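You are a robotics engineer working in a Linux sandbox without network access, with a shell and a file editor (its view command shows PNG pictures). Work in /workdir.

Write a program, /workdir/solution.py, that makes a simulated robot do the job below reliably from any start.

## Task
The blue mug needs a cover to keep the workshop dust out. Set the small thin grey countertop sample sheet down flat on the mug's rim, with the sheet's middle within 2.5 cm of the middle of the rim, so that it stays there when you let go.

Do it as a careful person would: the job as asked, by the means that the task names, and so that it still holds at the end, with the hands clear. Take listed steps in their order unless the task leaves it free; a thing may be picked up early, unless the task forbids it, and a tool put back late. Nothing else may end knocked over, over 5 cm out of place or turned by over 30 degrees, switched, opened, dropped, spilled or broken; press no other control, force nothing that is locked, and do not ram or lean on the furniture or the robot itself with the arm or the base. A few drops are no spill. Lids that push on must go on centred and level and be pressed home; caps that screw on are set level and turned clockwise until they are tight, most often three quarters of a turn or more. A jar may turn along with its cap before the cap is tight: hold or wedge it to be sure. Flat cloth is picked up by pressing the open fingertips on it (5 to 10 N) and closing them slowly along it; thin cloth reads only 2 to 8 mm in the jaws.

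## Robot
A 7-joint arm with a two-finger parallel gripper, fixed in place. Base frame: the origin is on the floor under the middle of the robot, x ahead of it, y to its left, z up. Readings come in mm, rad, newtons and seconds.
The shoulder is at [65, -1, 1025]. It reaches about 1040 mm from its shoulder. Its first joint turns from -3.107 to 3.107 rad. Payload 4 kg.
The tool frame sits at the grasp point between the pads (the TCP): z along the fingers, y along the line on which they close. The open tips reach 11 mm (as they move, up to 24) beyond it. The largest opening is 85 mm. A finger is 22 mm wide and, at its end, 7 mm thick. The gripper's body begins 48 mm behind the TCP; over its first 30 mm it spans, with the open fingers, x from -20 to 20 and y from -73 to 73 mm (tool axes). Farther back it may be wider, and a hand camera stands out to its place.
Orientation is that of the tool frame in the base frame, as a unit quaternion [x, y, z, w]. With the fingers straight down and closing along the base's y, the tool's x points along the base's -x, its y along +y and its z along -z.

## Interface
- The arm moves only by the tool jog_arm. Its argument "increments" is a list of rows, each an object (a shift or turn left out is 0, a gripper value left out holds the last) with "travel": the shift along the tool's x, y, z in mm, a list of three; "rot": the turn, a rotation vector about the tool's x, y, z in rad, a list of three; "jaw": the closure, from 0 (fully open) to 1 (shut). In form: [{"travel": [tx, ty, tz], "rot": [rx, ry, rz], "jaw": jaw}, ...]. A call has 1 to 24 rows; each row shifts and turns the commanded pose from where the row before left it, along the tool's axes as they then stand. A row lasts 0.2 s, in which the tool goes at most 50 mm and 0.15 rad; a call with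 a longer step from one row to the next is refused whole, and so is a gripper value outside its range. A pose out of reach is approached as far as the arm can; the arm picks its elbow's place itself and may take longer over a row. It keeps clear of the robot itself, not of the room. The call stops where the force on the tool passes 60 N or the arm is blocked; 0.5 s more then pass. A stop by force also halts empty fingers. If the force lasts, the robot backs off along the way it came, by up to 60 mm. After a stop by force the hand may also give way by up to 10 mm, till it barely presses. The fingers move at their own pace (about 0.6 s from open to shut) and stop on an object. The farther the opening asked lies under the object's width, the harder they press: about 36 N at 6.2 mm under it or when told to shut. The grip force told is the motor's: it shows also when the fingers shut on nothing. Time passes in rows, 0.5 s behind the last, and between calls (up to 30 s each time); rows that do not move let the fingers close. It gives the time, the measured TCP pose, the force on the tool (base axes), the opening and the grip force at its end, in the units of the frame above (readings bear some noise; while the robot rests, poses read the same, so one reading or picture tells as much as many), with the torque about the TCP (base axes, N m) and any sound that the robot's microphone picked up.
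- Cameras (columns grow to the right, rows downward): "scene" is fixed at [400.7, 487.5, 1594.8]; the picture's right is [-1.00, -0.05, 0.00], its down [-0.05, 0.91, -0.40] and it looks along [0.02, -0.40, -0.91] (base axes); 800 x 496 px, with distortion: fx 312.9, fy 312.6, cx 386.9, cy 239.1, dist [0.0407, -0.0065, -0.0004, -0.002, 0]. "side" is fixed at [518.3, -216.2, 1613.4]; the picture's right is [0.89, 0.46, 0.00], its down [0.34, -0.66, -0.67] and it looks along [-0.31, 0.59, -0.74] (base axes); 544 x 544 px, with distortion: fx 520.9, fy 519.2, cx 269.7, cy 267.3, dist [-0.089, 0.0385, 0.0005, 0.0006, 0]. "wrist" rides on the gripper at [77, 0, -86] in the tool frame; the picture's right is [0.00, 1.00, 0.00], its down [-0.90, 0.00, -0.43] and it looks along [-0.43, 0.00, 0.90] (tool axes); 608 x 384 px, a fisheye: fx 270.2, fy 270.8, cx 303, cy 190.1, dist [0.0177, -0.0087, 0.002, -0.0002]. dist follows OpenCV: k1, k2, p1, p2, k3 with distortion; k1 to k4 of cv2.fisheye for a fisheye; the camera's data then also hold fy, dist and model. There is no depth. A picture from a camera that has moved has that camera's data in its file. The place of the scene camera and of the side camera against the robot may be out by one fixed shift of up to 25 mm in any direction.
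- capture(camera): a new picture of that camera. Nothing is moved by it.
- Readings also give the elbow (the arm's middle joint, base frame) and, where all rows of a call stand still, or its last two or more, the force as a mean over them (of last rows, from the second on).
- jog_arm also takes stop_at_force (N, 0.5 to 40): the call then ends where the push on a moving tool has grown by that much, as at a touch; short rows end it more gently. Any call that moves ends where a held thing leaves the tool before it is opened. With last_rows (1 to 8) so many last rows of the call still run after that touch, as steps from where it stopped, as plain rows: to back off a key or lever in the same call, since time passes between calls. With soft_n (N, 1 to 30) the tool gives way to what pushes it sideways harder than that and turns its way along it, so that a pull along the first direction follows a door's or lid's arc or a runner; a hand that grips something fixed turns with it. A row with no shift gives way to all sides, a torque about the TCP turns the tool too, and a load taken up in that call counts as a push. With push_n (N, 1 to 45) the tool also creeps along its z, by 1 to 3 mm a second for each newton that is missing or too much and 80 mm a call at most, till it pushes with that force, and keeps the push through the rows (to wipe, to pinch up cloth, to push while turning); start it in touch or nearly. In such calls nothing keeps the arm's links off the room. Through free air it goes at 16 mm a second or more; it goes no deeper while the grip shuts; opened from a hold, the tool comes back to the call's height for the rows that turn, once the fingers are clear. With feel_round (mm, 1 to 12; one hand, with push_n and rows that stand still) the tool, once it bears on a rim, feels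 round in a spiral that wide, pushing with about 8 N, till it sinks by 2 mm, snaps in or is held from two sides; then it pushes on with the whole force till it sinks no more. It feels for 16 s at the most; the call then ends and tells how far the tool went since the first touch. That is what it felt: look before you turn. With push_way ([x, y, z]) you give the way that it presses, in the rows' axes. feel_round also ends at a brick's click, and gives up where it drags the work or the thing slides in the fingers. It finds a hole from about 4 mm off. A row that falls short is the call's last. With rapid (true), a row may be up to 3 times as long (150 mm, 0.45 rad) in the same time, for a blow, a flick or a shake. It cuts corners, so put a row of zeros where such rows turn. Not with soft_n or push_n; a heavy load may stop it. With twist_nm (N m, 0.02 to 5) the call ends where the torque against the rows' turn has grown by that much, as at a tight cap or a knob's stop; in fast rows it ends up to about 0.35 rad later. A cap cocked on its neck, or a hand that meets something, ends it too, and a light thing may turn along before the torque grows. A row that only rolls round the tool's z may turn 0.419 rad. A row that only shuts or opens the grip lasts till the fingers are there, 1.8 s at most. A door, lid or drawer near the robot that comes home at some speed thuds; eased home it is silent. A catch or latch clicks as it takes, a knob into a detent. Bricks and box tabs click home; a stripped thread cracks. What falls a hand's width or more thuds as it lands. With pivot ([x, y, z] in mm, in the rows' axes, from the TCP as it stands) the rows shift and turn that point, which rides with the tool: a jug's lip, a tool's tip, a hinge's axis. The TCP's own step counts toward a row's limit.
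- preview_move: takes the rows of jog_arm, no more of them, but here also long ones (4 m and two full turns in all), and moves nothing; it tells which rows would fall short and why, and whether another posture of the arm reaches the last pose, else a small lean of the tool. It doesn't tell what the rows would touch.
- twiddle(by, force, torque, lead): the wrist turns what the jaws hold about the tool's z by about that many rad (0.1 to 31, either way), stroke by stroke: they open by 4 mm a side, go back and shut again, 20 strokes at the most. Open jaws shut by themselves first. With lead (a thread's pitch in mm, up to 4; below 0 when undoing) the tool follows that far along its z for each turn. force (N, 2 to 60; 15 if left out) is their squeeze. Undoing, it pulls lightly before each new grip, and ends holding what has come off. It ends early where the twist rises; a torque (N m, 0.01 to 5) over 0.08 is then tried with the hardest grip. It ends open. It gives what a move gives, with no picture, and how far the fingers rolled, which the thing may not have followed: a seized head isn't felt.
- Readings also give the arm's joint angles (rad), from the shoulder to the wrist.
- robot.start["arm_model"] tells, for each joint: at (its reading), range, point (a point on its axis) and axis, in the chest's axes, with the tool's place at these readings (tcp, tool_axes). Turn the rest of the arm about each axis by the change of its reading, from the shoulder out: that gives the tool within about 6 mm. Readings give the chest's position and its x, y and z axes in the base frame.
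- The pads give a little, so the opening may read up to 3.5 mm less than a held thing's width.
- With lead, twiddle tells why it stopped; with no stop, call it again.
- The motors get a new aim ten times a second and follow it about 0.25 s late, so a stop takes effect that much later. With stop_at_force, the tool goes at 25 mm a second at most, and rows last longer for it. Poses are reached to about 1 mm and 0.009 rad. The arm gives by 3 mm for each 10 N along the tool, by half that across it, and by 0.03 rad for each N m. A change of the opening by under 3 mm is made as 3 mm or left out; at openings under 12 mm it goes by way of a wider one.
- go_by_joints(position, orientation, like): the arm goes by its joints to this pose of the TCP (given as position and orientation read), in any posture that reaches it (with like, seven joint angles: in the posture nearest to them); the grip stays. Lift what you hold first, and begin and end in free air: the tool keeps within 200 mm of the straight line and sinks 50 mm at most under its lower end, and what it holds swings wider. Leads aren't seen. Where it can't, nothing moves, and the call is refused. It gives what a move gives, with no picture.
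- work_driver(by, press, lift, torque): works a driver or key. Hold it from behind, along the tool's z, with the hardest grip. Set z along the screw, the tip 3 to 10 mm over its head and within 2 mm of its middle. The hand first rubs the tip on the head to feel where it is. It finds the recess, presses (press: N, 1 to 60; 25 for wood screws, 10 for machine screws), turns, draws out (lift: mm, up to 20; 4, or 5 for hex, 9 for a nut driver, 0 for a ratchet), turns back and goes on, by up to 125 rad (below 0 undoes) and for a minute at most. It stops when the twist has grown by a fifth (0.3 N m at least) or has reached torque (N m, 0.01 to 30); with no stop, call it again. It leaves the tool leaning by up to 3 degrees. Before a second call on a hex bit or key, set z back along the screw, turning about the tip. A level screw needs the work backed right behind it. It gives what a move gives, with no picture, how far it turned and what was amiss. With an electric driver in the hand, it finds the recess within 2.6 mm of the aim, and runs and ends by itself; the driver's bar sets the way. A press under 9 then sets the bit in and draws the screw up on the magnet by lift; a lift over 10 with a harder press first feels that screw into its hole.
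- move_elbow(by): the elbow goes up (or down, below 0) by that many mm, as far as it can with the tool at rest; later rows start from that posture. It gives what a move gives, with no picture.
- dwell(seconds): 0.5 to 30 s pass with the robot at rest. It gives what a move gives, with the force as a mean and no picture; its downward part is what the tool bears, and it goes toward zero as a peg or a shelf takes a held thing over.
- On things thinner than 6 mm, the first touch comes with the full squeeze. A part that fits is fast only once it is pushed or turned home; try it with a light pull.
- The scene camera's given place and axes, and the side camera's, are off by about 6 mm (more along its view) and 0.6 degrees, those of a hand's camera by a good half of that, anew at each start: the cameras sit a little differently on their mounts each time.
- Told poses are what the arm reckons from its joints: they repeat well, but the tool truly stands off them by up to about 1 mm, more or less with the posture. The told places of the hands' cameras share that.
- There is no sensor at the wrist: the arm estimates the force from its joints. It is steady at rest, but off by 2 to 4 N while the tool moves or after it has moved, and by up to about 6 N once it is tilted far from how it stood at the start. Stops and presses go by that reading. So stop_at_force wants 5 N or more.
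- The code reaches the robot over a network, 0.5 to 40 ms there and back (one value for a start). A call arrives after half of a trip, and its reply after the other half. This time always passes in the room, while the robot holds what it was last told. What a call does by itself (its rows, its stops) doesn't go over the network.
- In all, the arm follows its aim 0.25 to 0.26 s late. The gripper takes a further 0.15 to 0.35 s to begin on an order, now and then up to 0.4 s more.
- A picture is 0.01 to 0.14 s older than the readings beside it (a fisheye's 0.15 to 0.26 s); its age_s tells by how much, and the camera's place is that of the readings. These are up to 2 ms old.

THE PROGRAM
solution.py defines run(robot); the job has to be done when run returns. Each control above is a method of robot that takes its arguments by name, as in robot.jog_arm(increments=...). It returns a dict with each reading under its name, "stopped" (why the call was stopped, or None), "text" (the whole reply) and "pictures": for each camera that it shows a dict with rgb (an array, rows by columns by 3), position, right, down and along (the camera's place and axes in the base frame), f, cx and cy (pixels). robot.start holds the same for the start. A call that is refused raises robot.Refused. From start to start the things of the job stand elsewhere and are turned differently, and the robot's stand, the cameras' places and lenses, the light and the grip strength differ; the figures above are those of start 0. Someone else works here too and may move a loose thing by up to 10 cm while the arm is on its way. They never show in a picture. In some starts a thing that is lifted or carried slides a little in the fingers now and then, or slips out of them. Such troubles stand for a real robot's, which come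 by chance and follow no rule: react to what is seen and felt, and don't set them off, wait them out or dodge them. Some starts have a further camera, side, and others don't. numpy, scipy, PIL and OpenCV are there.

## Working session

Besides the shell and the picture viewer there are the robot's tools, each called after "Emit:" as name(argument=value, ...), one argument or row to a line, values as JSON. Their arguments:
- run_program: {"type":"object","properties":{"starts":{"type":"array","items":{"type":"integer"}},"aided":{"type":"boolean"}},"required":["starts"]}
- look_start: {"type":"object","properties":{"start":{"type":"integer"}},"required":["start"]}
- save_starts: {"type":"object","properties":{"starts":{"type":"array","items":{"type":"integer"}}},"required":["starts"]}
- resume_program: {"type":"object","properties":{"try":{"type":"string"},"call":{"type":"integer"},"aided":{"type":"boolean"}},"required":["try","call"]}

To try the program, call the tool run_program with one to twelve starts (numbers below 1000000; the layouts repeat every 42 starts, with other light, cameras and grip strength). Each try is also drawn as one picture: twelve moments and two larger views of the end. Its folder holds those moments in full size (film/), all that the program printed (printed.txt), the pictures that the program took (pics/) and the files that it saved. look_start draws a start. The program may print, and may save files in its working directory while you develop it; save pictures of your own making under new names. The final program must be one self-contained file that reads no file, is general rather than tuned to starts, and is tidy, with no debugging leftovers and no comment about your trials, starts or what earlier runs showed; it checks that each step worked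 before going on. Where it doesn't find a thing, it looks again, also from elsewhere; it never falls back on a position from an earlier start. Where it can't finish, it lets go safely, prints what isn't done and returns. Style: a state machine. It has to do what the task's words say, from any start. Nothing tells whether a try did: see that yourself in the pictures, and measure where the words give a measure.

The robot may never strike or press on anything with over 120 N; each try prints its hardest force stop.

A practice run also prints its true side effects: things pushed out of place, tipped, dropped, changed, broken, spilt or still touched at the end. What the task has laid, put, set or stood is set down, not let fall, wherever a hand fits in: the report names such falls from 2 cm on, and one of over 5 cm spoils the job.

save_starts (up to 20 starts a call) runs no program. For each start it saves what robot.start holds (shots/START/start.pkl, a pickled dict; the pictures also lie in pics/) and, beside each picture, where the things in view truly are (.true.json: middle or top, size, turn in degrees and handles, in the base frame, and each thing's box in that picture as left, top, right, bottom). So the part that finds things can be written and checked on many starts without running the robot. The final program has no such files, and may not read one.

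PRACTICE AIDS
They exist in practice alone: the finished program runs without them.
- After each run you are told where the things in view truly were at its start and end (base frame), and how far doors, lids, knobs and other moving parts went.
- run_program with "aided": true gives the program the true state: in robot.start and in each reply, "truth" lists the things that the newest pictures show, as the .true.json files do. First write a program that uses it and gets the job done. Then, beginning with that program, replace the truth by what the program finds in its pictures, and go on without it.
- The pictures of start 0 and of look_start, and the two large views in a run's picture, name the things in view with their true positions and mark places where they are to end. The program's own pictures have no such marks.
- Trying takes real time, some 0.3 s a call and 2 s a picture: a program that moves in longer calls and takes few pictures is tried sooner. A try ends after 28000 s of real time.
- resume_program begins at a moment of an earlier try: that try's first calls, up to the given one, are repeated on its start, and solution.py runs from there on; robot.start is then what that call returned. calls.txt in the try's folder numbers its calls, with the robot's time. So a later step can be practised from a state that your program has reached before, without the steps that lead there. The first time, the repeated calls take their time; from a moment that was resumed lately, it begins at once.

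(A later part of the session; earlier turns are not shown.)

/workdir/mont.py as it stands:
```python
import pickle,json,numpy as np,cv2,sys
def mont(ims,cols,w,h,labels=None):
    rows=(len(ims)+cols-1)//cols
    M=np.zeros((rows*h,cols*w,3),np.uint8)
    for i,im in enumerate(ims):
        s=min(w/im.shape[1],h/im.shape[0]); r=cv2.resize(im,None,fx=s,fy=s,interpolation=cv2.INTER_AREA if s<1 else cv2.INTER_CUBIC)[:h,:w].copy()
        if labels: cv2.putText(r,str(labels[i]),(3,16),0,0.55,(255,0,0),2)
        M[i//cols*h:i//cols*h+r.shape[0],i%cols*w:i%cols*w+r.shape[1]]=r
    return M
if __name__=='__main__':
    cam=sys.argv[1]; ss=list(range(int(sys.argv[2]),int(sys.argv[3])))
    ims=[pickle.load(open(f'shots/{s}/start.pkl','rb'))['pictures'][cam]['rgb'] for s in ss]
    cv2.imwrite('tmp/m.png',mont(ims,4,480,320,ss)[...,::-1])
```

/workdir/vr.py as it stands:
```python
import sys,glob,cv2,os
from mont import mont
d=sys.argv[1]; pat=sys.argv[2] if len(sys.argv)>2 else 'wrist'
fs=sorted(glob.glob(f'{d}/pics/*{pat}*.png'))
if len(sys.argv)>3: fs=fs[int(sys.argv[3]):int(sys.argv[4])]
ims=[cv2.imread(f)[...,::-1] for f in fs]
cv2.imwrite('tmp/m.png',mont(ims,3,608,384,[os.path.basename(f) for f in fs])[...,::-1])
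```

Emit:
run_program(
  starts=[4,5,6,8,9,10,11,12,14,15,16,17],
  aided=true,
)

```text
start 4: the program ran to its end; ended at 41 s after 39 calls; force stops 0; side effects: none; picture: runs/010_start4/film.png
truly, at the start (base frame, mm): countertop sample middle [368.0, 217.0, 891.0], turned -45.0 degrees; mug middle [342.0, 374.0, 936.0], turned 92.0 degrees
truly, at the end (base frame, mm): countertop sample middle [344.0, 355.0, 986.0], turned -45.0 degrees; mug middle [342.0, 374.0, 936.0], turned 92.0 degrees; cut list middle [502.0, 542.0, 889.0], its own corners [[378.0, 554.0, 889.0], [581.0, 446.0, 889.0], [626.0, 530.0, 889.0], [423.0, 638.0, 889.0]], 100% lying open

start 5: the program crashed; ended at 0 s after 1 calls; force stops 0; side effects: none; picture: runs/010_start5/film.png
truly, at the start (base frame, mm): countertop sample middle [356.0, 274.0, 891.0], turned -45.0 degrees; mug middle [264.0, 481.0, 936.0], turned -22.0 degrees; cut list middle [537.0, 577.0, 889.0], its own corners [[414.0, 589.0, 889.0], [617.0, 481.0, 889.0], [661.0, 565.0, 889.0], [458.0, 673.0, 889.0]], 100% lying open
truly, at the end (base frame, mm): countertop sample middle [356.0, 274.0, 891.0], turned -45.0 degrees; mug middle [264.0, 481.0, 936.0], turned -22.0 degrees; cut list middle [537.0, 577.0, 889.0], its own corners [[414.0, 589.0, 889.0], [617.0, 481.0, 889.0], [661.0, 565.0, 889.0], [458.0, 673.0, 889.0]], 100% lying open
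Traceback (most recent call last):
  File "solution.py", line 104, in run
    a.joints(p+70*t,R); a.dwell(); look('survey1')
    ~~~~~~~~^^^^^^^^^^
  File "solution.py", line 63, in joints
    s.last=s.r.go_by_joints(position=list(map(float,p)),orientation=Rot.from_matrix(R).as_quat().tolist(),like=q.tolist())
           ~~~~~~~~~~~~~~~~^^^^^^^^^^^^^^^^^^^^^^^^^^^^^^^^^^^^^^^^^^^^^^^^^^^^^^^^^^^^^^^^^^^^^^^^^^^^^^^^^^^^^^^^^^^^^^^
Refused: it found no way there; nothing moved

start 6: the program ran to its end; ended at 84 s after 72 calls; force stops 1, the hardest at 60 N; side effects: none; picture: runs/010_start6/film.png
truly, at the start (base frame, mm): countertop sample middle [620.0, 371.0, 891.0], turned -45.0 degrees; mug middle [527.0, 316.0, 936.0], turned 49.0 degrees; cut list middle [466.0, 648.0, 889.0], its own corners [[343.0, 660.0, 889.0], [546.0, 552.0, 889.0], [590.0, 636.0, 889.0], [387.0, 744.0, 889.0]], 100% lying open
truly, at the end (base frame, mm): countertop sample middle [533.0, 316.0, 986.0], turned -49.0 degrees; mug middle [541.0, 330.0, 936.0], turned 43.0 degrees; cut list middle [466.0, 648.0, 889.0], its own corners [[343.0, 660.0, 889.0], [546.0, 552.0, 889.0], [590.0, 636.0, 889.0], [387.0, 744.0, 889.0]], 100% lying open
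truly, parts that move: island near middle drawer slides from 0 (shut) to 420 (open) mm: 0 at the start, 0 to 0 on the way, 0 at the end

start 8: the program ran to its end; ended at 41 s after 41 calls; force stops 0; side effects: none; picture: runs/010_start8/film.png
truly, at the start (base frame, mm): countertop sample middle [508.0, 214.0, 891.0], turned -45.0 degrees; mug middle [402.0, 386.0, 936.0], turned -25.0 degrees
truly, at the end (base frame, mm): countertop sample middle [385.0, 394.0, 986.0], turned -45.0 degrees; mug middle [402.0, 386.0, 936.0], turned -25.0 degrees; cut list middle [502.0, 613.0, 889.0], its own corners [[378.0, 625.0, 889.0], [581.0, 517.0, 889.0], [626.0, 601.0, 889.0], [423.0, 708.0, 889.0]], 100% lying open

start 9: the program ran to its end; ended at 44 s after 41 calls; force stops 0; side effects: none; picture: runs/010_start9/film.png
truly, at the start (base frame, mm): countertop sample middle [562.0, 79.0, 891.0], turned -45.0 degrees; mug middle [394.0, 329.0, 936.0], turned 50.0 degrees
truly, at the end (base frame, mm): countertop sample middle [382.0, 314.0, 986.0], turned -45.0 degrees; mug middle [394.0, 329.0, 936.0], turned 50.0 degrees; cut list middle [466.0, 577.0, 889.0], its own corners [[343.0, 589.0, 889.0], [546.0, 481.0, 889.0], [590.0, 565.0, 889.0], [387.0, 673.0, 889.0]], 100% lying open; island near top drawer middle [578.0, 412.0, 738.0], slid to 0.0 (shut 0.0, open 420.0)
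truly, parts that move: island near top drawer slides from 0 (shut) to 420 (open) mm: 0 at the start, 0 to 0 on the way, 0 at the end

start 10: the program ran to its end; ended at 43 s after 41 calls; force stops 0; side effects: none; picture: runs/010_start10/film.png
truly, at the start (base frame, mm): countertop sample middle [539.0, 399.0, 891.0], turned -45.0 degrees; mug middle [489.0, 272.0, 936.0], turned 111.0 degrees
truly, at the end (base frame, mm): countertop sample middle [496.0, 254.0, 986.0], turned -45.0 degrees; mug middle [489.0, 272.0, 936.0], turned 111.0 degrees; cut list middle [537.0, 648.0, 889.0], its own corners [[413.0, 660.0, 889.0], [616.0, 552.0, 889.0], [661.0, 636.0, 889.0], [458.0, 744.0, 889.0]], 100% lying open

start 11: the program ran to its end; ended at 62 s after 67 calls; force stops 0; side effects: none; picture: runs/010_start11/film.png
truly, at the start (base frame, mm): countertop sample middle [481.0, 335.0, 891.0], turned -45.0 degrees; mug middle [383.0, 519.0, 936.0], turned 51.0 degrees
truly, at the end (base frame, mm): countertop sample middle [371.0, 505.0, 986.0], turned -44.0 degrees; mug middle [383.0, 519.0, 936.0], turned 51.0 degrees; cut list middle [573.0, 613.0, 889.0], its own corners [[449.0, 625.0, 889.0], [652.0, 517.0, 889.0], [696.0, 601.0, 889.0], [493.0, 708.0, 889.0]], 100% lying open

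start 12: the program crashed; ended at 0 s after 1 calls; force stops 0; side effects: none; picture: runs/010_start12/film.png
truly, at the start (base frame, mm): countertop sample middle [438.0, 429.0, 891.0], turned -45.0 degrees; mug middle [323.0, 387.0, 936.0], turned -179.0 degrees
truly, at the end (base frame, mm): countertop sample middle [438.0, 429.0, 891.0], turned -45.0 degrees; mug middle [323.0, 387.0, 936.0], turned -179.0 degrees
Traceback (most recent call last):
  File "solution.py", line 104, in run
    a.joints(p+70*t,R); a.dwell(); look('survey1')
    ~~~~~~~~^^^^^^^^^^
  File "solution.py", line 63, in joints
    s.last=s.r.go_by_joints(position=list(map(float,p)),orientation=Rot.from_matrix(R).as_quat().tolist(),like=q.tolist())
           ~~~~~~~~~~~~~~~~^^^^^^^^^^^^^^^^^^^^^^^^^^^^^^^^^^^^^^^^^^^^^^^^^^^^^^^^^^^^^^^^^^^^^^^^^^^^^^^^^^^^^^^^^^^^^^^
Refused: it found no way there; nothing moved

start 14: the program ran to its end; ended at 41 s after 39 calls; force stops 0; side effects: none; picture: runs/010_start14/film.png
truly, at the start (base frame, mm): countertop sample middle [459.0, 398.0, 891.0], turned -45.0 degrees; mug middle [446.0, 299.0, 936.0], turned 139.0 degrees
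truly, at the end (base frame, mm): countertop sample middle [460.0, 286.0, 986.0], turned -45.0 degrees; mug middle [446.0, 299.0, 936.0], turned 139.0 degrees; cut list middle [502.0, 613.0, 889.0], its own corners [[378.0, 625.0, 889.0], [581.0, 517.0, 889.0], [626.0, 601.0, 889.0], [423.0, 708.0, 889.0]], 100% lying open

start 15: the program crashed; ended at 0 s after 1 calls; force stops 0; side effects: none; picture: runs/010_start15/film.png
truly, at the start (base frame, mm): countertop sample middle [615.0, 177.0, 891.0], turned -45.0 degrees; mug middle [278.0, 373.0, 936.0], turned -122.0 degrees
truly, at the end (base frame, mm): countertop sample middle [615.0, 177.0, 891.0], turned -45.0 degrees; mug middle [278.0, 373.0, 936.0], turned -122.0 degrees
Traceback (most recent call last):
  File "solution.py", line 104, in run
    a.joints(p+70*t,R); a.dwell(); look('survey1')
    ~~~~~~~~^^^^^^^^^^
  File "solution.py", line 63, in joints
    s.last=s.r.go_by_joints(position=list(map(float,p)),orientation=Rot.from_matrix(R).as_quat().tolist(),like=q.tolist())
           ~~~~~~~~~~~~~~~~^^^^^^^^^^^^^^^^^^^^^^^^^^^^^^^^^^^^^^^^^^^^^^^^^^^^^^^^^^^^^^^^^^^^^^^^^^^^^^^^^^^^^^^^^^^^^^^
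Refused: it found no way there; nothing moved

start 16: the program ran to its end; ended at 43 s after 41 calls; force stops 0; side effects: none; picture: runs/010_start16/film.png
truly, at the start (base frame, mm): countertop sample middle [462.0, 251.0, 891.0], turned -45.0 degrees; mug middle [483.0, 430.0, 936.0], turned -172.0 degrees
truly, at the end (base frame, mm): countertop sample middle [501.0, 433.0, 986.0], turned -45.0 degrees; mug middle [483.0, 430.0, 936.0], turned -172.0 degrees; cut list middle [573.0, 613.0, 889.0], its own corners [[449.0, 625.0, 889.0], [652.0, 517.0, 889.0], [696.0, 601.0, 889.0], [493.0, 708.0, 889.0]], 100% lying open

start 17: the program crashed; ended at 0 s after 1 calls; force stops 0; side effects: none; picture: runs/010_start17/film.png
truly, at the start (base frame, mm): countertop sample middle [264.0, 441.0, 891.0], turned -45.0 degrees; mug middle [215.0, 574.0, 936.0], turned 52.0 degrees
truly, at the end (base frame, mm): countertop sample middle [264.0, 441.0, 891.0], turned -45.0 degrees; mug middle [215.0, 574.0, 936.0], turned 52.0 degrees
Traceback (most recent call last):
  File "solution.py", line 104, in run
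    a.joints(p+70*t,R); a.dwell(); look('survey1')
    ~~~~~~~~^^^^^^^^^^
  File "solution.py", line 63, in joints
    s.last=s.r.go_by_joints(position=list(map(float,p)),orientation=Rot.from_matrix(R).as_quat().tolist(),like=q.tolist())
           ~~~~~~~~~~~~~~~~^^^^^^^^^^^^^^^^^^^^^^^^^^^^^^^^^^^^^^^^^^^^^^^^^^^^^^^^^^^^^^^^^^^^^^^^^^^^^^^^^^^^^^^^^^^^^^^
Refused: it found no way there; nothing moved
```

```bash
cd /workdir; python3 vr.py runs/009_start2 wrist 1 16; for d in runs/009_* runs/010_*; do echo == $d; grep -E "^(CHANGE|LOST|MISSED|FINAL|plan|INHAND)" $d/log.txt | cut -c1-200; done
```

```text
== runs/009_start2
plan (np.float64(-30.0), np.float64(21.716861159752867))
INHAND grip [30.2 -1.  18.6] 0 [889.0, 893.0] 52.0 19.2
INHAND lift [30.3 -0.8 18.7] 0 [903.0, 907.0] 52.0 20.2
INHAND high [30.7 -0.4 18.6] 0 [1010.0, 1014.0] 52.0 20.5
INHAND over [30.7  0.1 18.8] 0 [1009.0, 1013.0] 52.0 19.9
INHAND low [30.4 -0.  18.7] 0 [994.0, 998.0] 52.0 20.2
INHAND set [30.6 -0.  18.3] 0 [984.0, 988.0] 52.0 19.5
FINAL [ 3.44040888e-01 -7.23007363e-02  9.86000000e+02] 0
== runs/010_start10
plan (np.float64(0.0), np.float64(27.414331473153112))
INHAND grip [ 0.1 -0.3 19. ] 0 [889.0, 893.0] 52.0 17.4
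INHAND lift [ 0.4 -0.2 18.6] 0 [903.0, 907.0] 52.0 17.8
INHAND high [ 0.4  0.5 19. ] 0 [1008.0, 1012.0] 52.0 17.5
INHAND near [ 0.4  0.3 18.6] 0 [1008.0, 1013.0] 52.0 17.5
INHAND over [ 0.4  0.  18.9] 0 [1009.0, 1013.0] 52.0 18.1
INHAND low [ 0.6  0.3 18.7] 0 [994.0, 998.0] 52.0 17.5
INHAND set [ 0.3  0.3 19.1] 0 [984.0, 988.0] 52.0 17.6
FINAL [ 1.91008959e-01 -2.61971897e-01  9.86000000e+02] 0
== runs/010_start11
plan (np.float64(0.0), np.float64(142.418071492521))
INHAND grip [-0.   0.  18.8] 0 [889.0, 893.0] 52.0 18.2
INHAND lift [ 0.   0.1 18.8] 0 [903.0, 907.0] 52.0 18.1
CHANGE high 32.3 cou [481.0, 335.0, 905.0] -45.0 -> [479.0, 334.0, 891.0] -44.0 0 tcp [ 481.   335.2 1030. ]
LOST stopped in row 6: the held thing left the tool; the commanded pose is now the measured one [ 481.   335.2 1030. ]
plan (np.float64(0.0), np.float64(140.91246025521951))
INHAND grip [ 0.3 -0.3 18.9] 0 [889.0, 893.0] 52.0 17.7
INHAND lift [ 0.1  0.  19. ] 0 [903.0, 907.0] 52.0 17.7
INHAND high [ 0.3 -0.5 19.4] 0 [1009.0, 1013.0] 52.0 17.6
INHAND near [ 0.3  1.  18.4] 0 [1009.0, 1014.0] 52.0 18.3
INHAND over [ 0.3 -0.3 18.9] 0 [1009.0, 1013.0] 52.0 17.8
INHAND low [-0.1 -0.1 18.9] 0 [994.0, 998.0] 52.0 17.7
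INHAND set [ 0.   0.8 18.8] 0 [984.0, 988.0] 52.0 17.6
FINAL [-4.29125701e-02  7.65773268e-01  9.86000000e+02] 0
== runs/010_start12
== runs/010_start14
plan (np.float64(-30.0), np.float64(20.121153043654136))
INHAND grip [30.7 -0.1 18.7] 0 [889.0, 893.0] 52.0 18.1
INHAND lift [30.8  0.1 18.6] 0 [903.0, 907.0] 52.0 18.1
INHAND high [30.1 -0.2 19. ] 0 [1009.0, 1014.0] 52.0 17.7
INHAND over [30.7  0.2 19. ] 0 [1009.0, 1014.0] 52.0 17.5
INHAND low [30.3  0.2 19.1] 0 [994.0, 999.0] 52.0 17.6
INHAND set [30.3  0.6 18.9] 0 [984.0, 988.0] 52.0 17.4
FINAL [-3.39482024e-01 -5.34878449e-01  9.86000000e+02] 0
== runs/010_start15
== runs/010_start16
plan (np.float64(0.0), np.float64(81.84411723387392))
INHAND grip [-0.4 -0.2 19. ] 0 [889.0, 893.0] 52.1 17.5
INHAND lift [-0.   0.1 18.9] 0 [903.0, 907.0] 52.1 17.6
INHAND high [ 0.  -0.2 19.2] 0 [1009.0, 1013.0] 52.1 17.6
INHAND near [ 0.  -0.9 19.3] 0 [1008.0, 1012.0] 52.1 17.6
INHAND over [ 0.2 -0.9 18.6] 0 [1009.0, 1013.0] 52.1 18.0
INHAND low [ 0.9 -0.2 18.4] 0 [993.0, 998.0] 52.1 18.0
INHAND set [ 0.5 -0.1 19.3] 0 [984.0, 988.0] 52.1 17.8
FINAL [-8.15093306e-01  3.55711082e-01  9.86000000e+02] 0
== runs/010_start17
== runs/010_start4
plan (np.float64(0.0), np.float64(60.973879758780015))
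INHAND grip [-0.2 -0.2 18.5] 0 [889.0, 893.0] 52.0 18.5
INHAND lift [-0.3  0.4 18.3] 0 [904.0, 908.0] 52.0 18.3
INHAND high [-0.8 -0.4 18.3] 0 [1010.0, 1014.0] 52.0 18.2
INHAND over [-0.4  0.8 18.9] 0 [1009.0, 1013.0] 52.0 17.9
INHAND low [-0.4  0.2 19.1] 0 [994.0, 999.0] 52.0 18.1
INHAND set [-0.8  0.1 18.8] 0 [984.0, 988.0] 52.0 18.1
FINAL [ 1.33690956e+00 -1.15742866e-02  9.86000000e+02] 0
== runs/010_start5
== runs/010_start6
plan (np.float64(-15.0), np.float64(19.957555765768845))
INHAND grip [15.7  0.3 18.6] 0 [889.0, 893.0] 52.0 19.1
INHAND lift [15.1  0.4 18.5] 0 [903.0, 907.0] 52.0 18.9
INHAND high [15.5  0.6 18.1] 0 [992.0, 996.0] 52.0 18.6
INHAND over [15.1 -0.2 22.1] 5 [984.0, 997.0] 52.0 18.1
CHANGE low 38.1 cou [513.0, 301.0, 990.0] -45.0 -> [517.0, 306.0, 986.0] -46.0 0 tcp [ 523.9  290.7 1008.9]
LOST None [ 523.9  290.7 1008.9]
plan (np.float64(-30.0), np.float64(-24.00561683138405))
INHAND z985 [29.3 -4.1 11.3] 0 [984.0, 988.0] 70.7 11.3
CHANGE z950 56.5 mug [527.0, 316.0, 936.0] 48.0 -> [540.0, 319.0, 937.0] 39.0 0 tcp [496.3 330.1 976.1]
INHAND z950 [ 37.4 -10.7 -10.5] 2 [984.0, 990.0] 81.1 21.6
plan (np.float64(-30.0), np.float64(-24.428172760287715))
CHANGE above 68.2 cou [530.0, 311.0, 987.0] -45.0 -> [525.0, 306.0, 986.0] -43.0 0 tcp [ 551.2  289.7 1060.2]
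CHANGE above 68.2 mug [540.0, 319.0, 937.0] 39.0 -> [537.0, 319.0, 936.0] 42.0 0 tcp [ 551.2  289.7 1060.2]
INHAND z985 [29.3 -4.  11.9] 0 [984.0, 988.0] 69.7 10.8
plan (np.float64(-30.0), np.float64(-23.254306626412053))
INHAND z985 [32.   1.  10.8] 1 [984.0, 989.0] 68.9 16.3
plan (np.float64(-30.0), np.float64(-23.46180326957708))
INHAND z985 [32.2  3.7 10.9] 0 [984.0, 988.0] 70.7 11.5
CHANGE z950 83.0 mug [537.0, 320.0, 936.0] 37.0 -> [542.0, 331.0, 937.0] 45.0 1 tcp [551.4 286.5 977.2]
INHAND z950 [38.2 10.3 -9.7] 2 [983.0, 991.0] 80.9 22.1
== runs/010_start8
plan (np.float64(0.0), np.float64(125.6513615097789))
INHAND grip [ 0.2 -0.5 18.6] 0 [889.0, 893.0] 51.8 20.7
INHAND lift [-0.2  0.2 18.4] 0 [903.0, 907.0] 51.8 20.4
INHAND high [ 0.6  0.3 18.3] 0 [1010.0, 1014.0] 51.8 20.4
INHAND near [-0.3  0.  18.6] 0 [1009.0, 1013.0] 51.8 20.2
INHAND over [ 0.2 -0.7 19.2] 0 [1009.0, 1013.0] 51.8 20.3
INHAND low [ 0.5  0.6 18.9] 0 [994.0, 998.0] 51.8 20.3
INHAND set [-0.4 -0.3 18.5] 0 [984.0, 988.0] 51.8 20.0
FINAL [ 2.19847954e-01 -2.97469731e-02  9.86000000e+02] 0
== runs/010_start9
plan (np.float64(0.0), np.float64(238.91467542377137))
INHAND grip [-0.1 -0.2 18.7] 0 [889.0, 893.0] 52.0 18.5
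INHAND lift [-0.5 -0.2 18.8] 0 [903.0, 907.0] 52.0 19.2
INHAND high [-0.2 -0.  19. ] 0 [1009.0, 1013.0] 52.0 17.9
INHAND near [-0.8  0.6 18.6] 0 [1009.0, 1013.0] 52.0 18.5
INHAND over [-0.6  0.1 18.3] 0 [1009.0, 1013.0] 52.0 18.8
INHAND low [-0.5 -0.1 18.3] 0 [995.0, 999.0] 52.0 18.1
INHAND set [-0.6 -0.5 18.7] 0 [984.0, 988.0] 52.0 18.6
FINAL [ 2.12964584e-01 -4.45155581e-01  9.86000000e+02] 0
```

View /workdir/tmp/m.png

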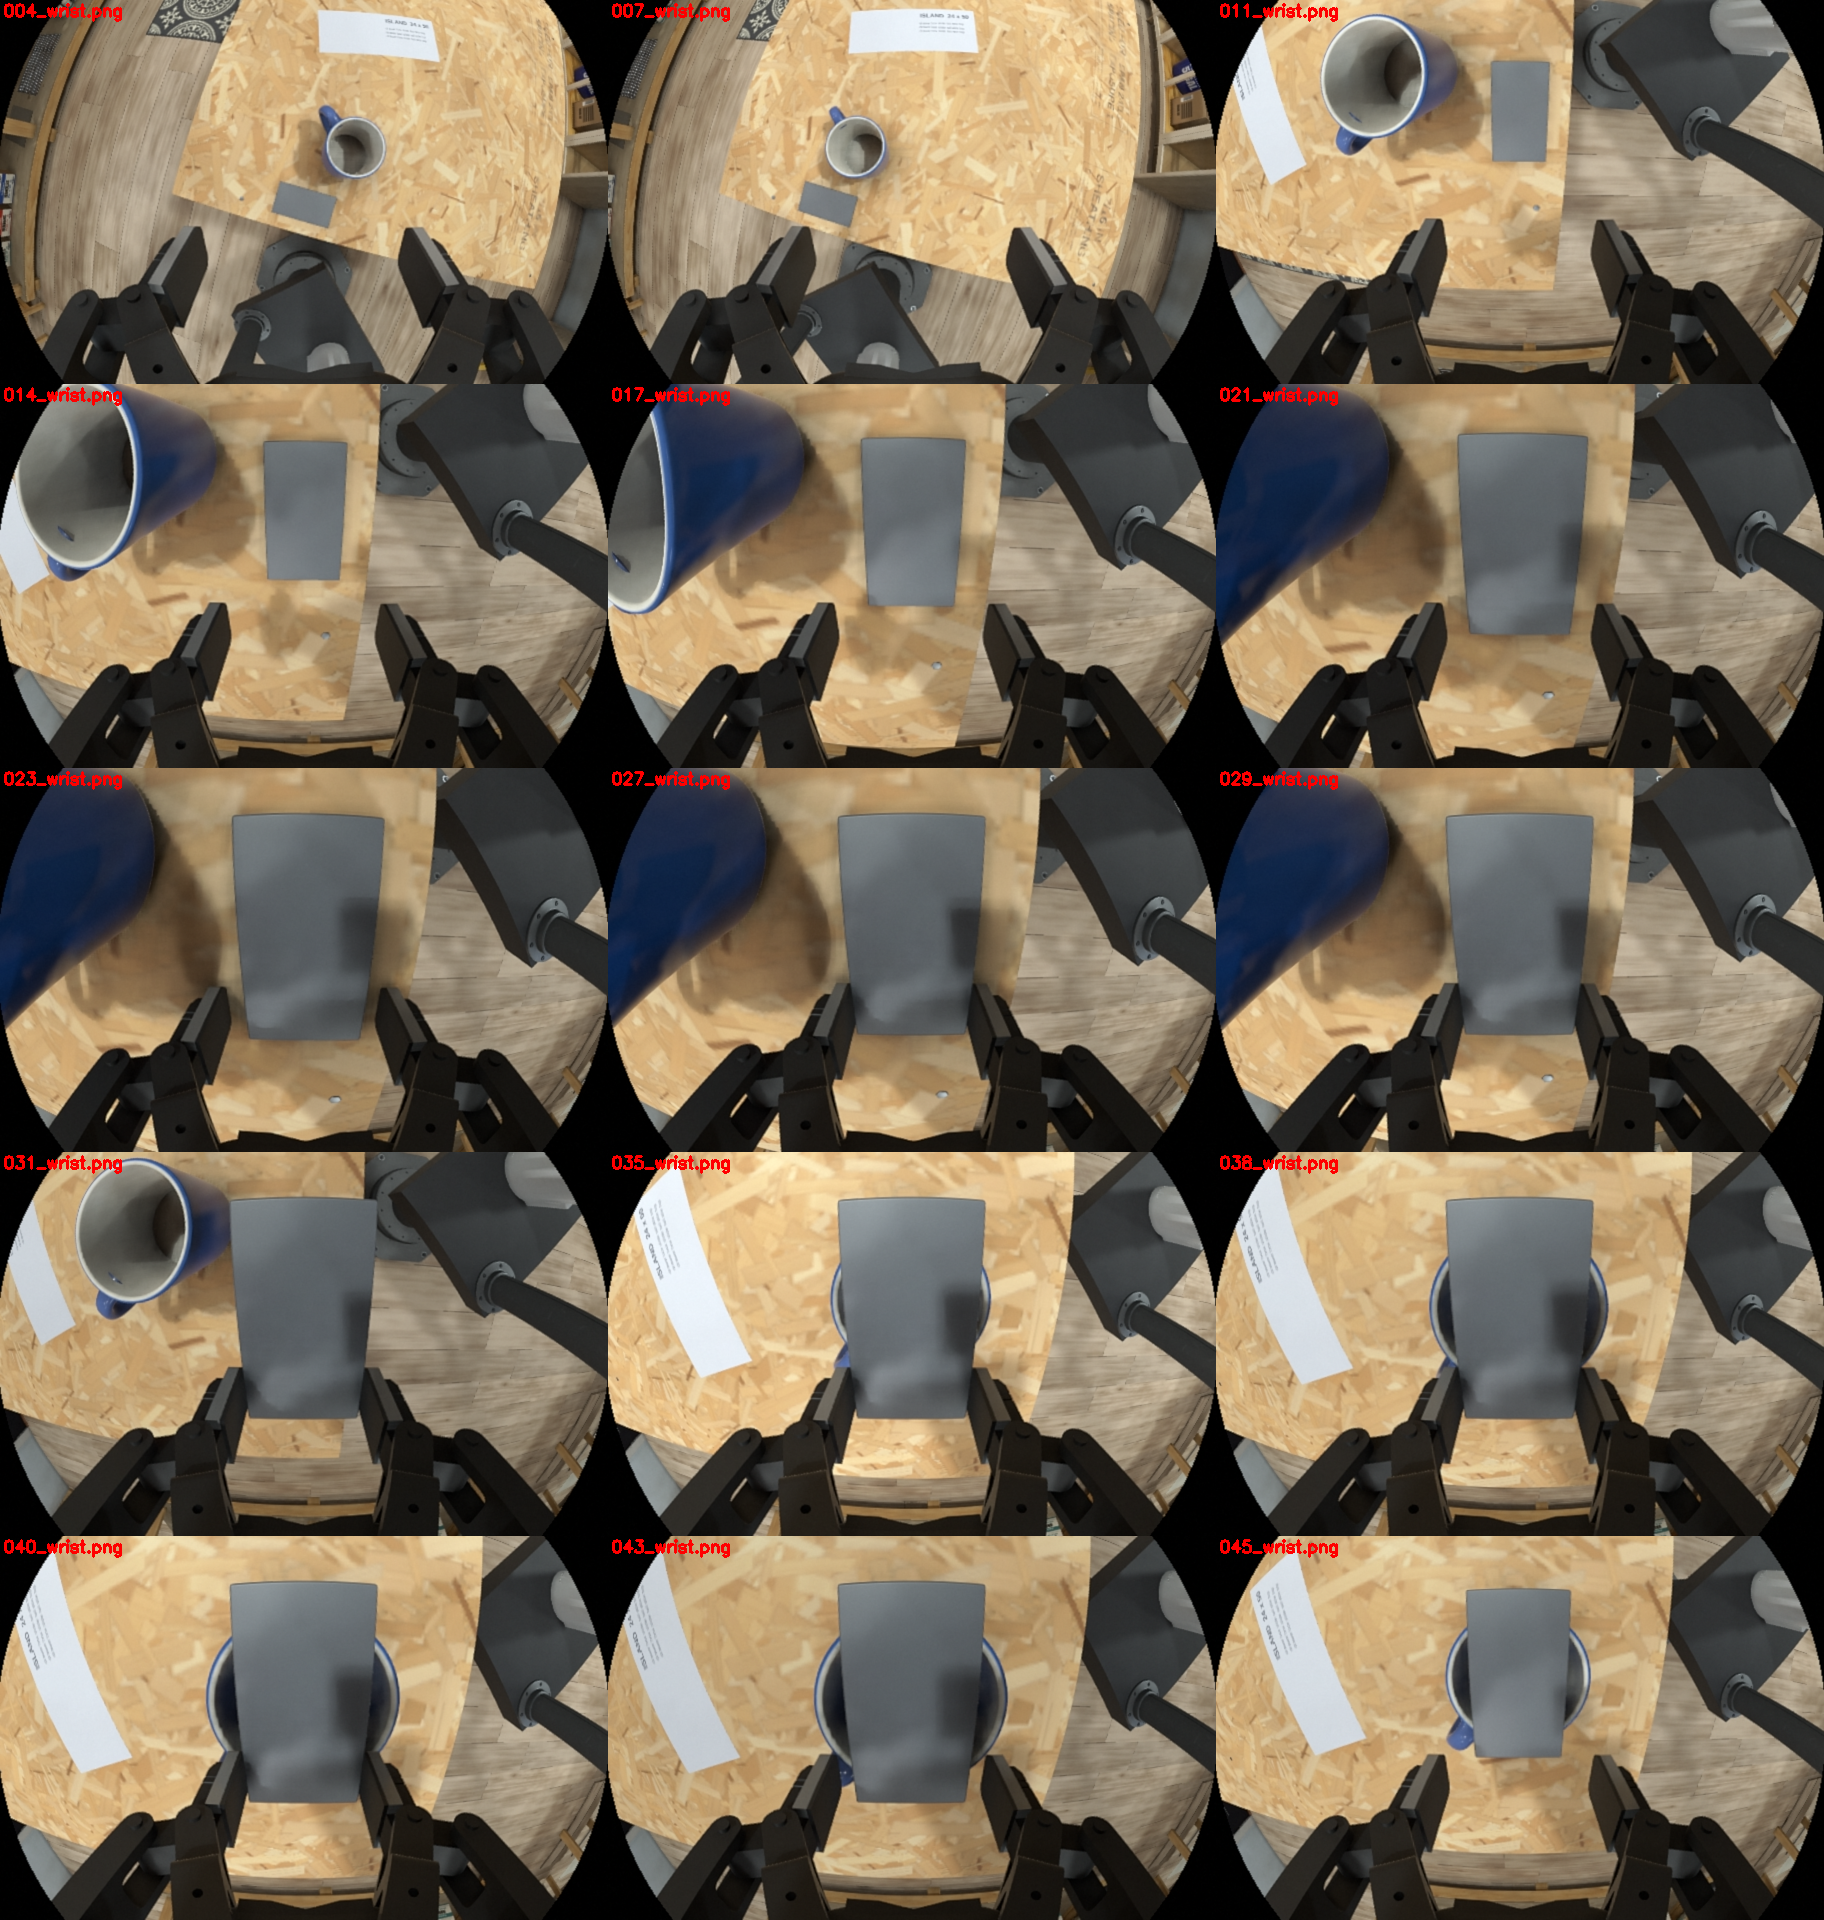

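```bash
cd /workdir && grep -vE "INHAND|^ik|^ " runs/010_start6/log.txt | head -24 | cut -c1-230; echo; grep -vE "INHAND|^ " runs/010_start11/log.txt | head -24 | cut -c1-230; cat runs/010_start5/log.txt runs/010_start12/log.txt; grep -h joints runs/010*/log.txt | cut -c1-200 | awk 'NR%2==1' | head
```

```text
joints [ 343.37402922  272.07973852 1219.51592416] t 8.3 p [343.5, 271.8, 1219.2] rv [-0.002  0.002 -0.007] F [0.8, 1.2, -2.5] w 85.3 gf 0.1 stop  j [0.737, -0.105, -0.096, 1.494, 0.099, 1.326, -0.246]
move [ 420.8  155.4 1219.5] t 10.8 p [421.0, 154.3, 1219.0] rv [-0.002 -0.003 -0.002] F [-0.7, 1.6, -2.5] w 85.3 gf 0.1 stop  j [0.646, -0.115, 0.281, 1.499, -0.065, 1.33, 0.23]
plan (np.float64(-15.0), np.float64(19.957555765768845))
joints [ 630.60660172  360.39339828 1000.        ] t 17.2 p [630.5, 360.5, 1000.5] rv [-0.002 -0.004 -0.004] F [-1.0, 1.8, 0.1] w 85.3 gf 0.1 stop  j [0.565, 1.086, 0.019, 0.199, -0.014, 1.855, 1.799]
jaw 66.0 t 18.4 p [630.6, 360.4, 1000.5] rv [ 0.002  0.004 -0.001] F [-0.8, 1.7, -0.7] w 66.3 gf 0.1 stop  j [0.562, 1.112, 0.017, 0.138, -0.019, 1.895, 1.799]
move [630.6 360.4 985. ] t 19.1 p [630.5, 360.4, 985.1] rv [ 0.002  0.004 -0.004] F [0.6, 0.7, -2.1] w 66.3 gf 0.0 stop  j [0.562, 1.068, 0.014, 0.288, -0.016, 1.789, 1.801]
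move [630.6 360.4 950. ] t 21.1 p [630.1, 360.1, 949.9] rv [ 0.003  0.003 -0.004] F [-0.7, 1.2, -2.0] w 66.3 gf 0.1 stop  j [0.562, 1.035, 0.009, 0.471, -0.01, 1.639, 1.801]
move [630.6 360.4 922. ] t 23.1 p [630.3, 360.2, 922.1] rv [ 0.003  0.003 -0.001] F [-1.8, -0.3, -2.7] w 66.3 gf 0.1 stop  j [0.56, 1.033, 0.003, 0.564, -0.007, 1.548, 1.799]
move [630.6 360.4 895. ] t 27.3 p [630.7, 360.6, 906.4] rv [ 0.     0.    -0.001] F [-1.0, 1.4, -2.4] w 66.3 gf 0.0 stop stopped in row 13: the force on the tool j [0.562, 1.035, 0.002, 0.613, -0.002, 1.496, 1.798]
move [630.6 360.4 908.9] t 28.1 p [630.8, 360.5, 908.3] rv [ 0.     0.    -0.001] F [0.3, 1.0, -3.2] w 66.3 gf 0.0 stop  j [0.562, 1.035, 0.002, 0.607, -0.002, 1.499, 1.798]
jaw 47.0 t 29.9 p [630.9, 360.7, 909.6] rv [ 0.     0.    -0.001] F [-0.6, -0.1, -0.6] w 52.0 gf 19.1 stop  j [0.562, 1.033, 0.002, 0.604, -0.002, 1.503, 1.798]
move [630.6 360.4 923.9] t 30.9 p [630.4, 360.1, 923.5] rv [ 0.     0.    -0.001] F [-0.9, 1.1, -3.3] w 52.0 gf 18.9 stop  j [0.562, 1.028, 0.0, 0.572, 0.0, 1.541, 1.798]
move [ 630.6  360.4 1030. ] t 32.8 p [629.5, 359.6, 1012.1] rv [-0.004 -0.    -0.004] F [-0.4, -0.1, -0.5] w 52.0 gf 18.6 stop  j [0.56, 1.147, 0.005, 0.019, -0.005, 1.972, 1.798]
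move [ 525.1  291.1 1030. ] t 35.0 p [524.2, 290.5, 1012.2] rv [-0.002  0.001 -0.001] F [0.8, 2.4, -0.9] w 52.0 gf 18.9 stop  j [0.534, 0.599, -0.042, 1.134, 0.024, 1.405, 1.785]
move [ 525.1  291.1 1015. ] t 37.1 p [525.0, 289.9, 1009.7] rv [-0.011  0.005  0.   ] F [-0.9, 0.6, 2.0] w 42.9 gf 1.7 stop stopped in row 2: the force on the tool  j [0.527, 0.597, -0.045, 1.148, 0.019, 1.389, 1.787]
CHANGE low 38.1 cou [513.0, 301.0, 990.0] -45.0 -> [517.0, 306.0, 986.0] -46.0 0 tcp [ 523.9  290.7 1008.9]
LOST None [ 523.9  290.7 1008.9]
jaw 66.0 t 40.3 p [523.9, 290.1, 1006.8] rv [-0.001  0.007  0.   ] F [-0.5, -0.1, -0.7] w 66.8 gf 0.1 stop  j [0.529, 0.602, -0.045, 1.147, 0.019, 1.393, 1.787]
move [ 525.1  291.1 1040. ] t 41.1 p [524.1, 289.5, 1037.9] rv [-0.004  0.006  0.   ] F [-1.1, 3.4, -2.7] w 66.8 gf 0.2 stop  j [0.525, 0.59, -0.051, 1.07, 0.021, 1.482, 1.787]
plan (np.float64(-30.0), np.float64(-24.00561683138405))
joints [ 496.78679656  328.21320344 1060.        ] t 51.1 p [496.9, 328.2, 1060.3] rv [ 0.005  0.002 -0.006] F [0.9, -0.2, -0.5] w 66.3 gf 0.1 stop  j [0.658, 0.579, 0.031, 1.012, -0.016, 1.545, -1.412]
jaw 66.0 t 51.8 p [496.9, 328.2, 1060.3] rv [ 0.005  0.002 -0.006] F [0.8, -0.2, -0.5] w 66.8 gf 0.1 stop  j [0.658, 0.579, 0.031, 1.012, -0.016, 1.545, -1.412]
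move [496.8 328.2 985. ] t 52.8 p [495.0, 325.3, 997.5] rv [-0.008  0.006  0.007] F [-3.8, -6.2, 17.7] w 70.7 gf 11.2 stop  j [0.663, 0.604, 0.035, 1.175, -0.012, 1.374, -1.424]
move [496.8 328.2 950. ] t 55.5 p [496.2, 330.0, 976.2] rv [0.026 0.005 0.003] F [-8.9, -2.2, 38.4] w 81.1 gf 22.2 stop  j [0.663, 0.599, 0.031, 1.251, -0.019, 1.265, -1.419]

ik [ 1.28092476 -0.10466377  0.          1.49447574  0.11352362  1.33015336
joints [ 203.37048432  365.7500906  1219.51592416] t 9.0 p [203.8, 365.3, 1219.9] rv [ 0.001  0.005 -0.003] F [-1.9, -1.5, 1.8] w 85.2 gf 0.0 stop  j [1.152, -0.106, -0.106, 1.496, 0.094, 1.323, -0.244]
move [ 322.5  292.2 1219.5] t 11.5 p [322.3, 291.6, 1219.7] rv [ 0.003 -0.003  0.001] F [-1.9, 0.5, 0.3] w 85.2 gf 0.1 stop  j [1.065, -0.117, 0.272, 1.501, -0.07, 1.33, 0.232]
plan (np.float64(0.0), np.float64(142.418071492521))
ik [ 6.69390188e-01  5.60910999e-01  0.00000000e+00  1.04716481e+00
joints [ 481.  335. 1060.] t 17.5 p [480.8, 334.8, 1059.7] rv [0.002 0.004 0.003] F [0.6, -1.1, 0.8] w 85.2 gf 0.1 stop  j [0.665, 0.562, -0.007, 1.045, 0.0, 1.536, 1.682]
jaw 66.0 t 18.9 p [480.7, 334.8, 1059.7] rv [0.002 0.004 0.003] F [0.5, -1.0, 0.8] w 66.0 gf 0.1 stop  j [0.665, 0.562, -0.007, 1.045, 0.0, 1.536, 1.682]
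move [481. 335. 985.] t 19.8 p [480.9, 335.3, 985.9] rv [0.001 0.002 0.003] F [0.3, 0.1, 0.5] w 66.4 gf 0.0 stop  j [0.656, 0.592, -0.021, 1.232, 0.01, 1.319, 1.676]
move [481. 335. 950.] t 21.7 p [481.1, 335.2, 950.8] rv [0.001 0.002 0.003] F [1.8, 0.0, 0.0] w 66.4 gf 0.2 stop  j [0.653, 0.618, -0.028, 1.304, 0.014, 1.222, 1.672]
move [481. 335. 922.] t 23.5 p [481.2, 335.4, 922.5] rv [0.002 0.004 0.003] F [0.1, 0.5, 0.8] w 66.4 gf 0.0 stop  j [0.651, 0.644, -0.031, 1.351, 0.017, 1.148, 1.669]
move [481. 335. 895.] t 27.2 p [480.9, 334.7, 906.6] rv [0.002 0.004 0.003] F [-0.3, -1.5, 1.6] w 66.4 gf 0.2 stop stopped in row 10: the force on the tool j [0.648, 0.66, -0.035, 1.377, 0.021, 1.107, 1.667]
move [481.  335.  909.1] t 28.0 p [480.8, 334.8, 908.7] rv [0.002 0.004 0.003] F [0.4, -0.9, 0.2] w 66.4 gf 0.1 stop  j [0.648, 0.658, -0.035, 1.374, 0.021, 1.112, 1.667]
jaw 47.0 t 29.4 p [481.0, 335.0, 909.8] rv [0.001 0.002 0.003] F [0.7, -1.0, 2.6] w 52.0 gf 18.2 stop  j [0.649, 0.656, -0.035, 1.374, 0.023, 1.114, 1.667]
move [481.  335.  924.1] t 30.3 p [481.0, 334.9, 923.8] rv [0.001 0.002 0.003] F [1.3, 0.5, -2.2] w 52.0 gf 18.1 stop  j [0.646, 0.642, -0.038, 1.353, 0.023, 1.148, 1.667]
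move [ 481.  335. 1030.] t 32.3 p [481.0, 335.2, 1030.0] rv [-0.002 -0.006  0.003] F [0.1, 0.8, 1.3] w 46.8 gf 0.0 stop stopped in row 6: the held thing left th j [0.644, 0.567, -0.054, 1.133, 0.035, 1.44, 1.658]
CHANGE high 32.3 cou [481.0, 335.0, 905.0] -45.0 -> [479.0, 334.0, 891.0] -44.0 0 tcp [ 481.   335.2 1030. ]
LOST stopped in row 6: the held thing left the tool; the commanded pose is now the measured one [ 481.   335.2 1030. ]
jaw 66.0 t 34.5 p [481.0, 335.2, 1029.9] rv [-0.002 -0.006  0.003] F [-0.1, 1.0, 1.4] w 65.6 gf 0.1 stop  j [0.644, 0.569, -0.054, 1.133, 0.035, 1.44, 1.658]
move [ 481.  335. 1040.] t 35.3 p [481.0, 335.0, 1040.5] rv [-0.002 -0.006  0.003] F [0.3, 1.7, 0.7] w 65.6 gf 0.2 stop  j [0.644, 0.564, -0.056, 1.107, 0.035, 1.47, 1.658]
plan (np.float64(0.0), np.float64(140.91246025521951))
ik [ 6.70241894e-01  5.54934258e-01  0.00000000e+00  1.05737613e+00
joints [ 479.  334. 1060.] t 36.2 p [478.5, 333.8, 1059.9] rv [ 0.    -0.004  0.003] F [0.9, 1.0, 1.2] w 65.6 gf 0.0 stop  j [0.642, 0.555, -0.061, 1.059, 0.038, 1.527, 1.674]
jaw 66.0 t 37.0 p [478.8, 334.0, 1060.0] rv [ 0.    -0.004  0.003] F [1.0, 1.2, 1.2] w 65.6 gf 0.0 stop  j [0.642, 0.555, -0.061, 1.058, 0.038, 1.527, 1.674]
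move [479. 334. 985.] t 38.0 p [479.2, 334.3, 985.4] rv [ 0.    -0.004  0.003] F [-1.8, -1.7, 2.1] w 66.0 gf 0.0 stop  j [0.653, 0.586, -0.04, 1.246, 0.028, 1.311, 1.677]
ik [ 1.46874211 -0.10487564  0.          1.49492366  0.11329314  1.32979301
 -0.26643315]
ik [ 1.20373373 -0.10498137  0.          1.49442155  0.11328037  1.33043007
 -0.26621631]
joints [ 358.61343762  255.26112008 1219.51592416] t 9.6 p [358.8, 254.5, 1219.9] rv [ 0.004 -0.001 -0.002] F [0.1, -1.1, -0.2] w 85.1 gf 0.0 stop  j [0.703, -0.103, -0.068, 1.491, 0.093, 1.332, -0.24
joints [ 203.37048432  365.7500906  1219.51592416] t 9.0 p [203.8, 365.3, 1219.9] rv [ 0.001  0.005 -0.003] F [-1.9, -1.5, 1.8] w 85.2 gf 0.0 stop  j [1.152, -0.106, -0.106, 1.496, 0.094, 1.323, -0.24
joints [ 479.  334. 1060.] t 36.2 p [478.5, 333.8, 1059.9] rv [ 0.    -0.004  0.003] F [0.9, 1.0, 1.2] w 65.6 gf 0.0 stop  j [0.642, 0.555, -0.061, 1.059, 0.038, 1.527, 1.674]
joints [ 437.78679656  419.21320344 1060.        ] t 16.8 p [437.7, 420.0, 1060.5] rv [ 0.    -0.004  0.   ] F [-1.9, -1.1, -0.5] w 85.2 gf 0.1 stop  j [0.841, 0.637, 0.016, 0.911, -0.014, 1.593, -1.6
joints [ 462.  251. 1060.] t 17.6 p [461.9, 250.7, 1060.0] rv [ 0.002 -0.005 -0.001] F [-2.1, -1.3, 1.4] w 85.1 gf 0.1 stop  j [0.56, 0.396, 0.002, 1.312, 0.003, 1.433, 1.799]
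joints [ 368.  217. 1060.] t 15.5 p [368.2, 216.9, 1059.7] rv [-0.001  0.003  0.003] F [1.0, -1.0, -1.0] w 85.2 gf 0.1 stop  j [0.592, 0.169, -0.017, 1.628, 0.0, 1.344, 1.744]
joints [ 630.60660172  360.39339828 1000.        ] t 17.2 p [630.5, 360.5, 1000.5] rv [-0.002 -0.004 -0.004] F [-1.0, 1.8, 0.1] w 85.3 gf 0.1 stop  j [0.565, 1.086, 0.019, 0.199, -0.014, 1.855, 1.799]
joints [ 551.21320344  289.78679656 1060.        ] t 67.5 p [551.3, 289.7, 1060.0] rv [-0.002  0.001  0.003] F [-0.4, 0.4, -2.0] w 66.3 gf 0.1 stop  j [0.517, 0.654, -0.033, 0.883, 0.019, 1.602, 1.812
joints [ 547.83975111  288.41980599 1060.        ] t 77.9 p [547.6, 288.0, 1060.3] rv [0.003 0.003 0.003] F [1.0, 1.3, -2.3] w 66.8 gf 0.1 stop  j [0.52, 0.648, -0.024, 0.895, 0.014, 1.604, 1.798]
joints [ 508.  214. 1060.] t 15.4 p [508.2, 213.9, 1059.8] rv [-0.003 -0.003  0.   ] F [0.3, -0.6, -0.4] w 85.1 gf 0.1 stop  j [0.428, 0.45, -0.026, 1.23, 0.012, 1.456, 1.902]
```

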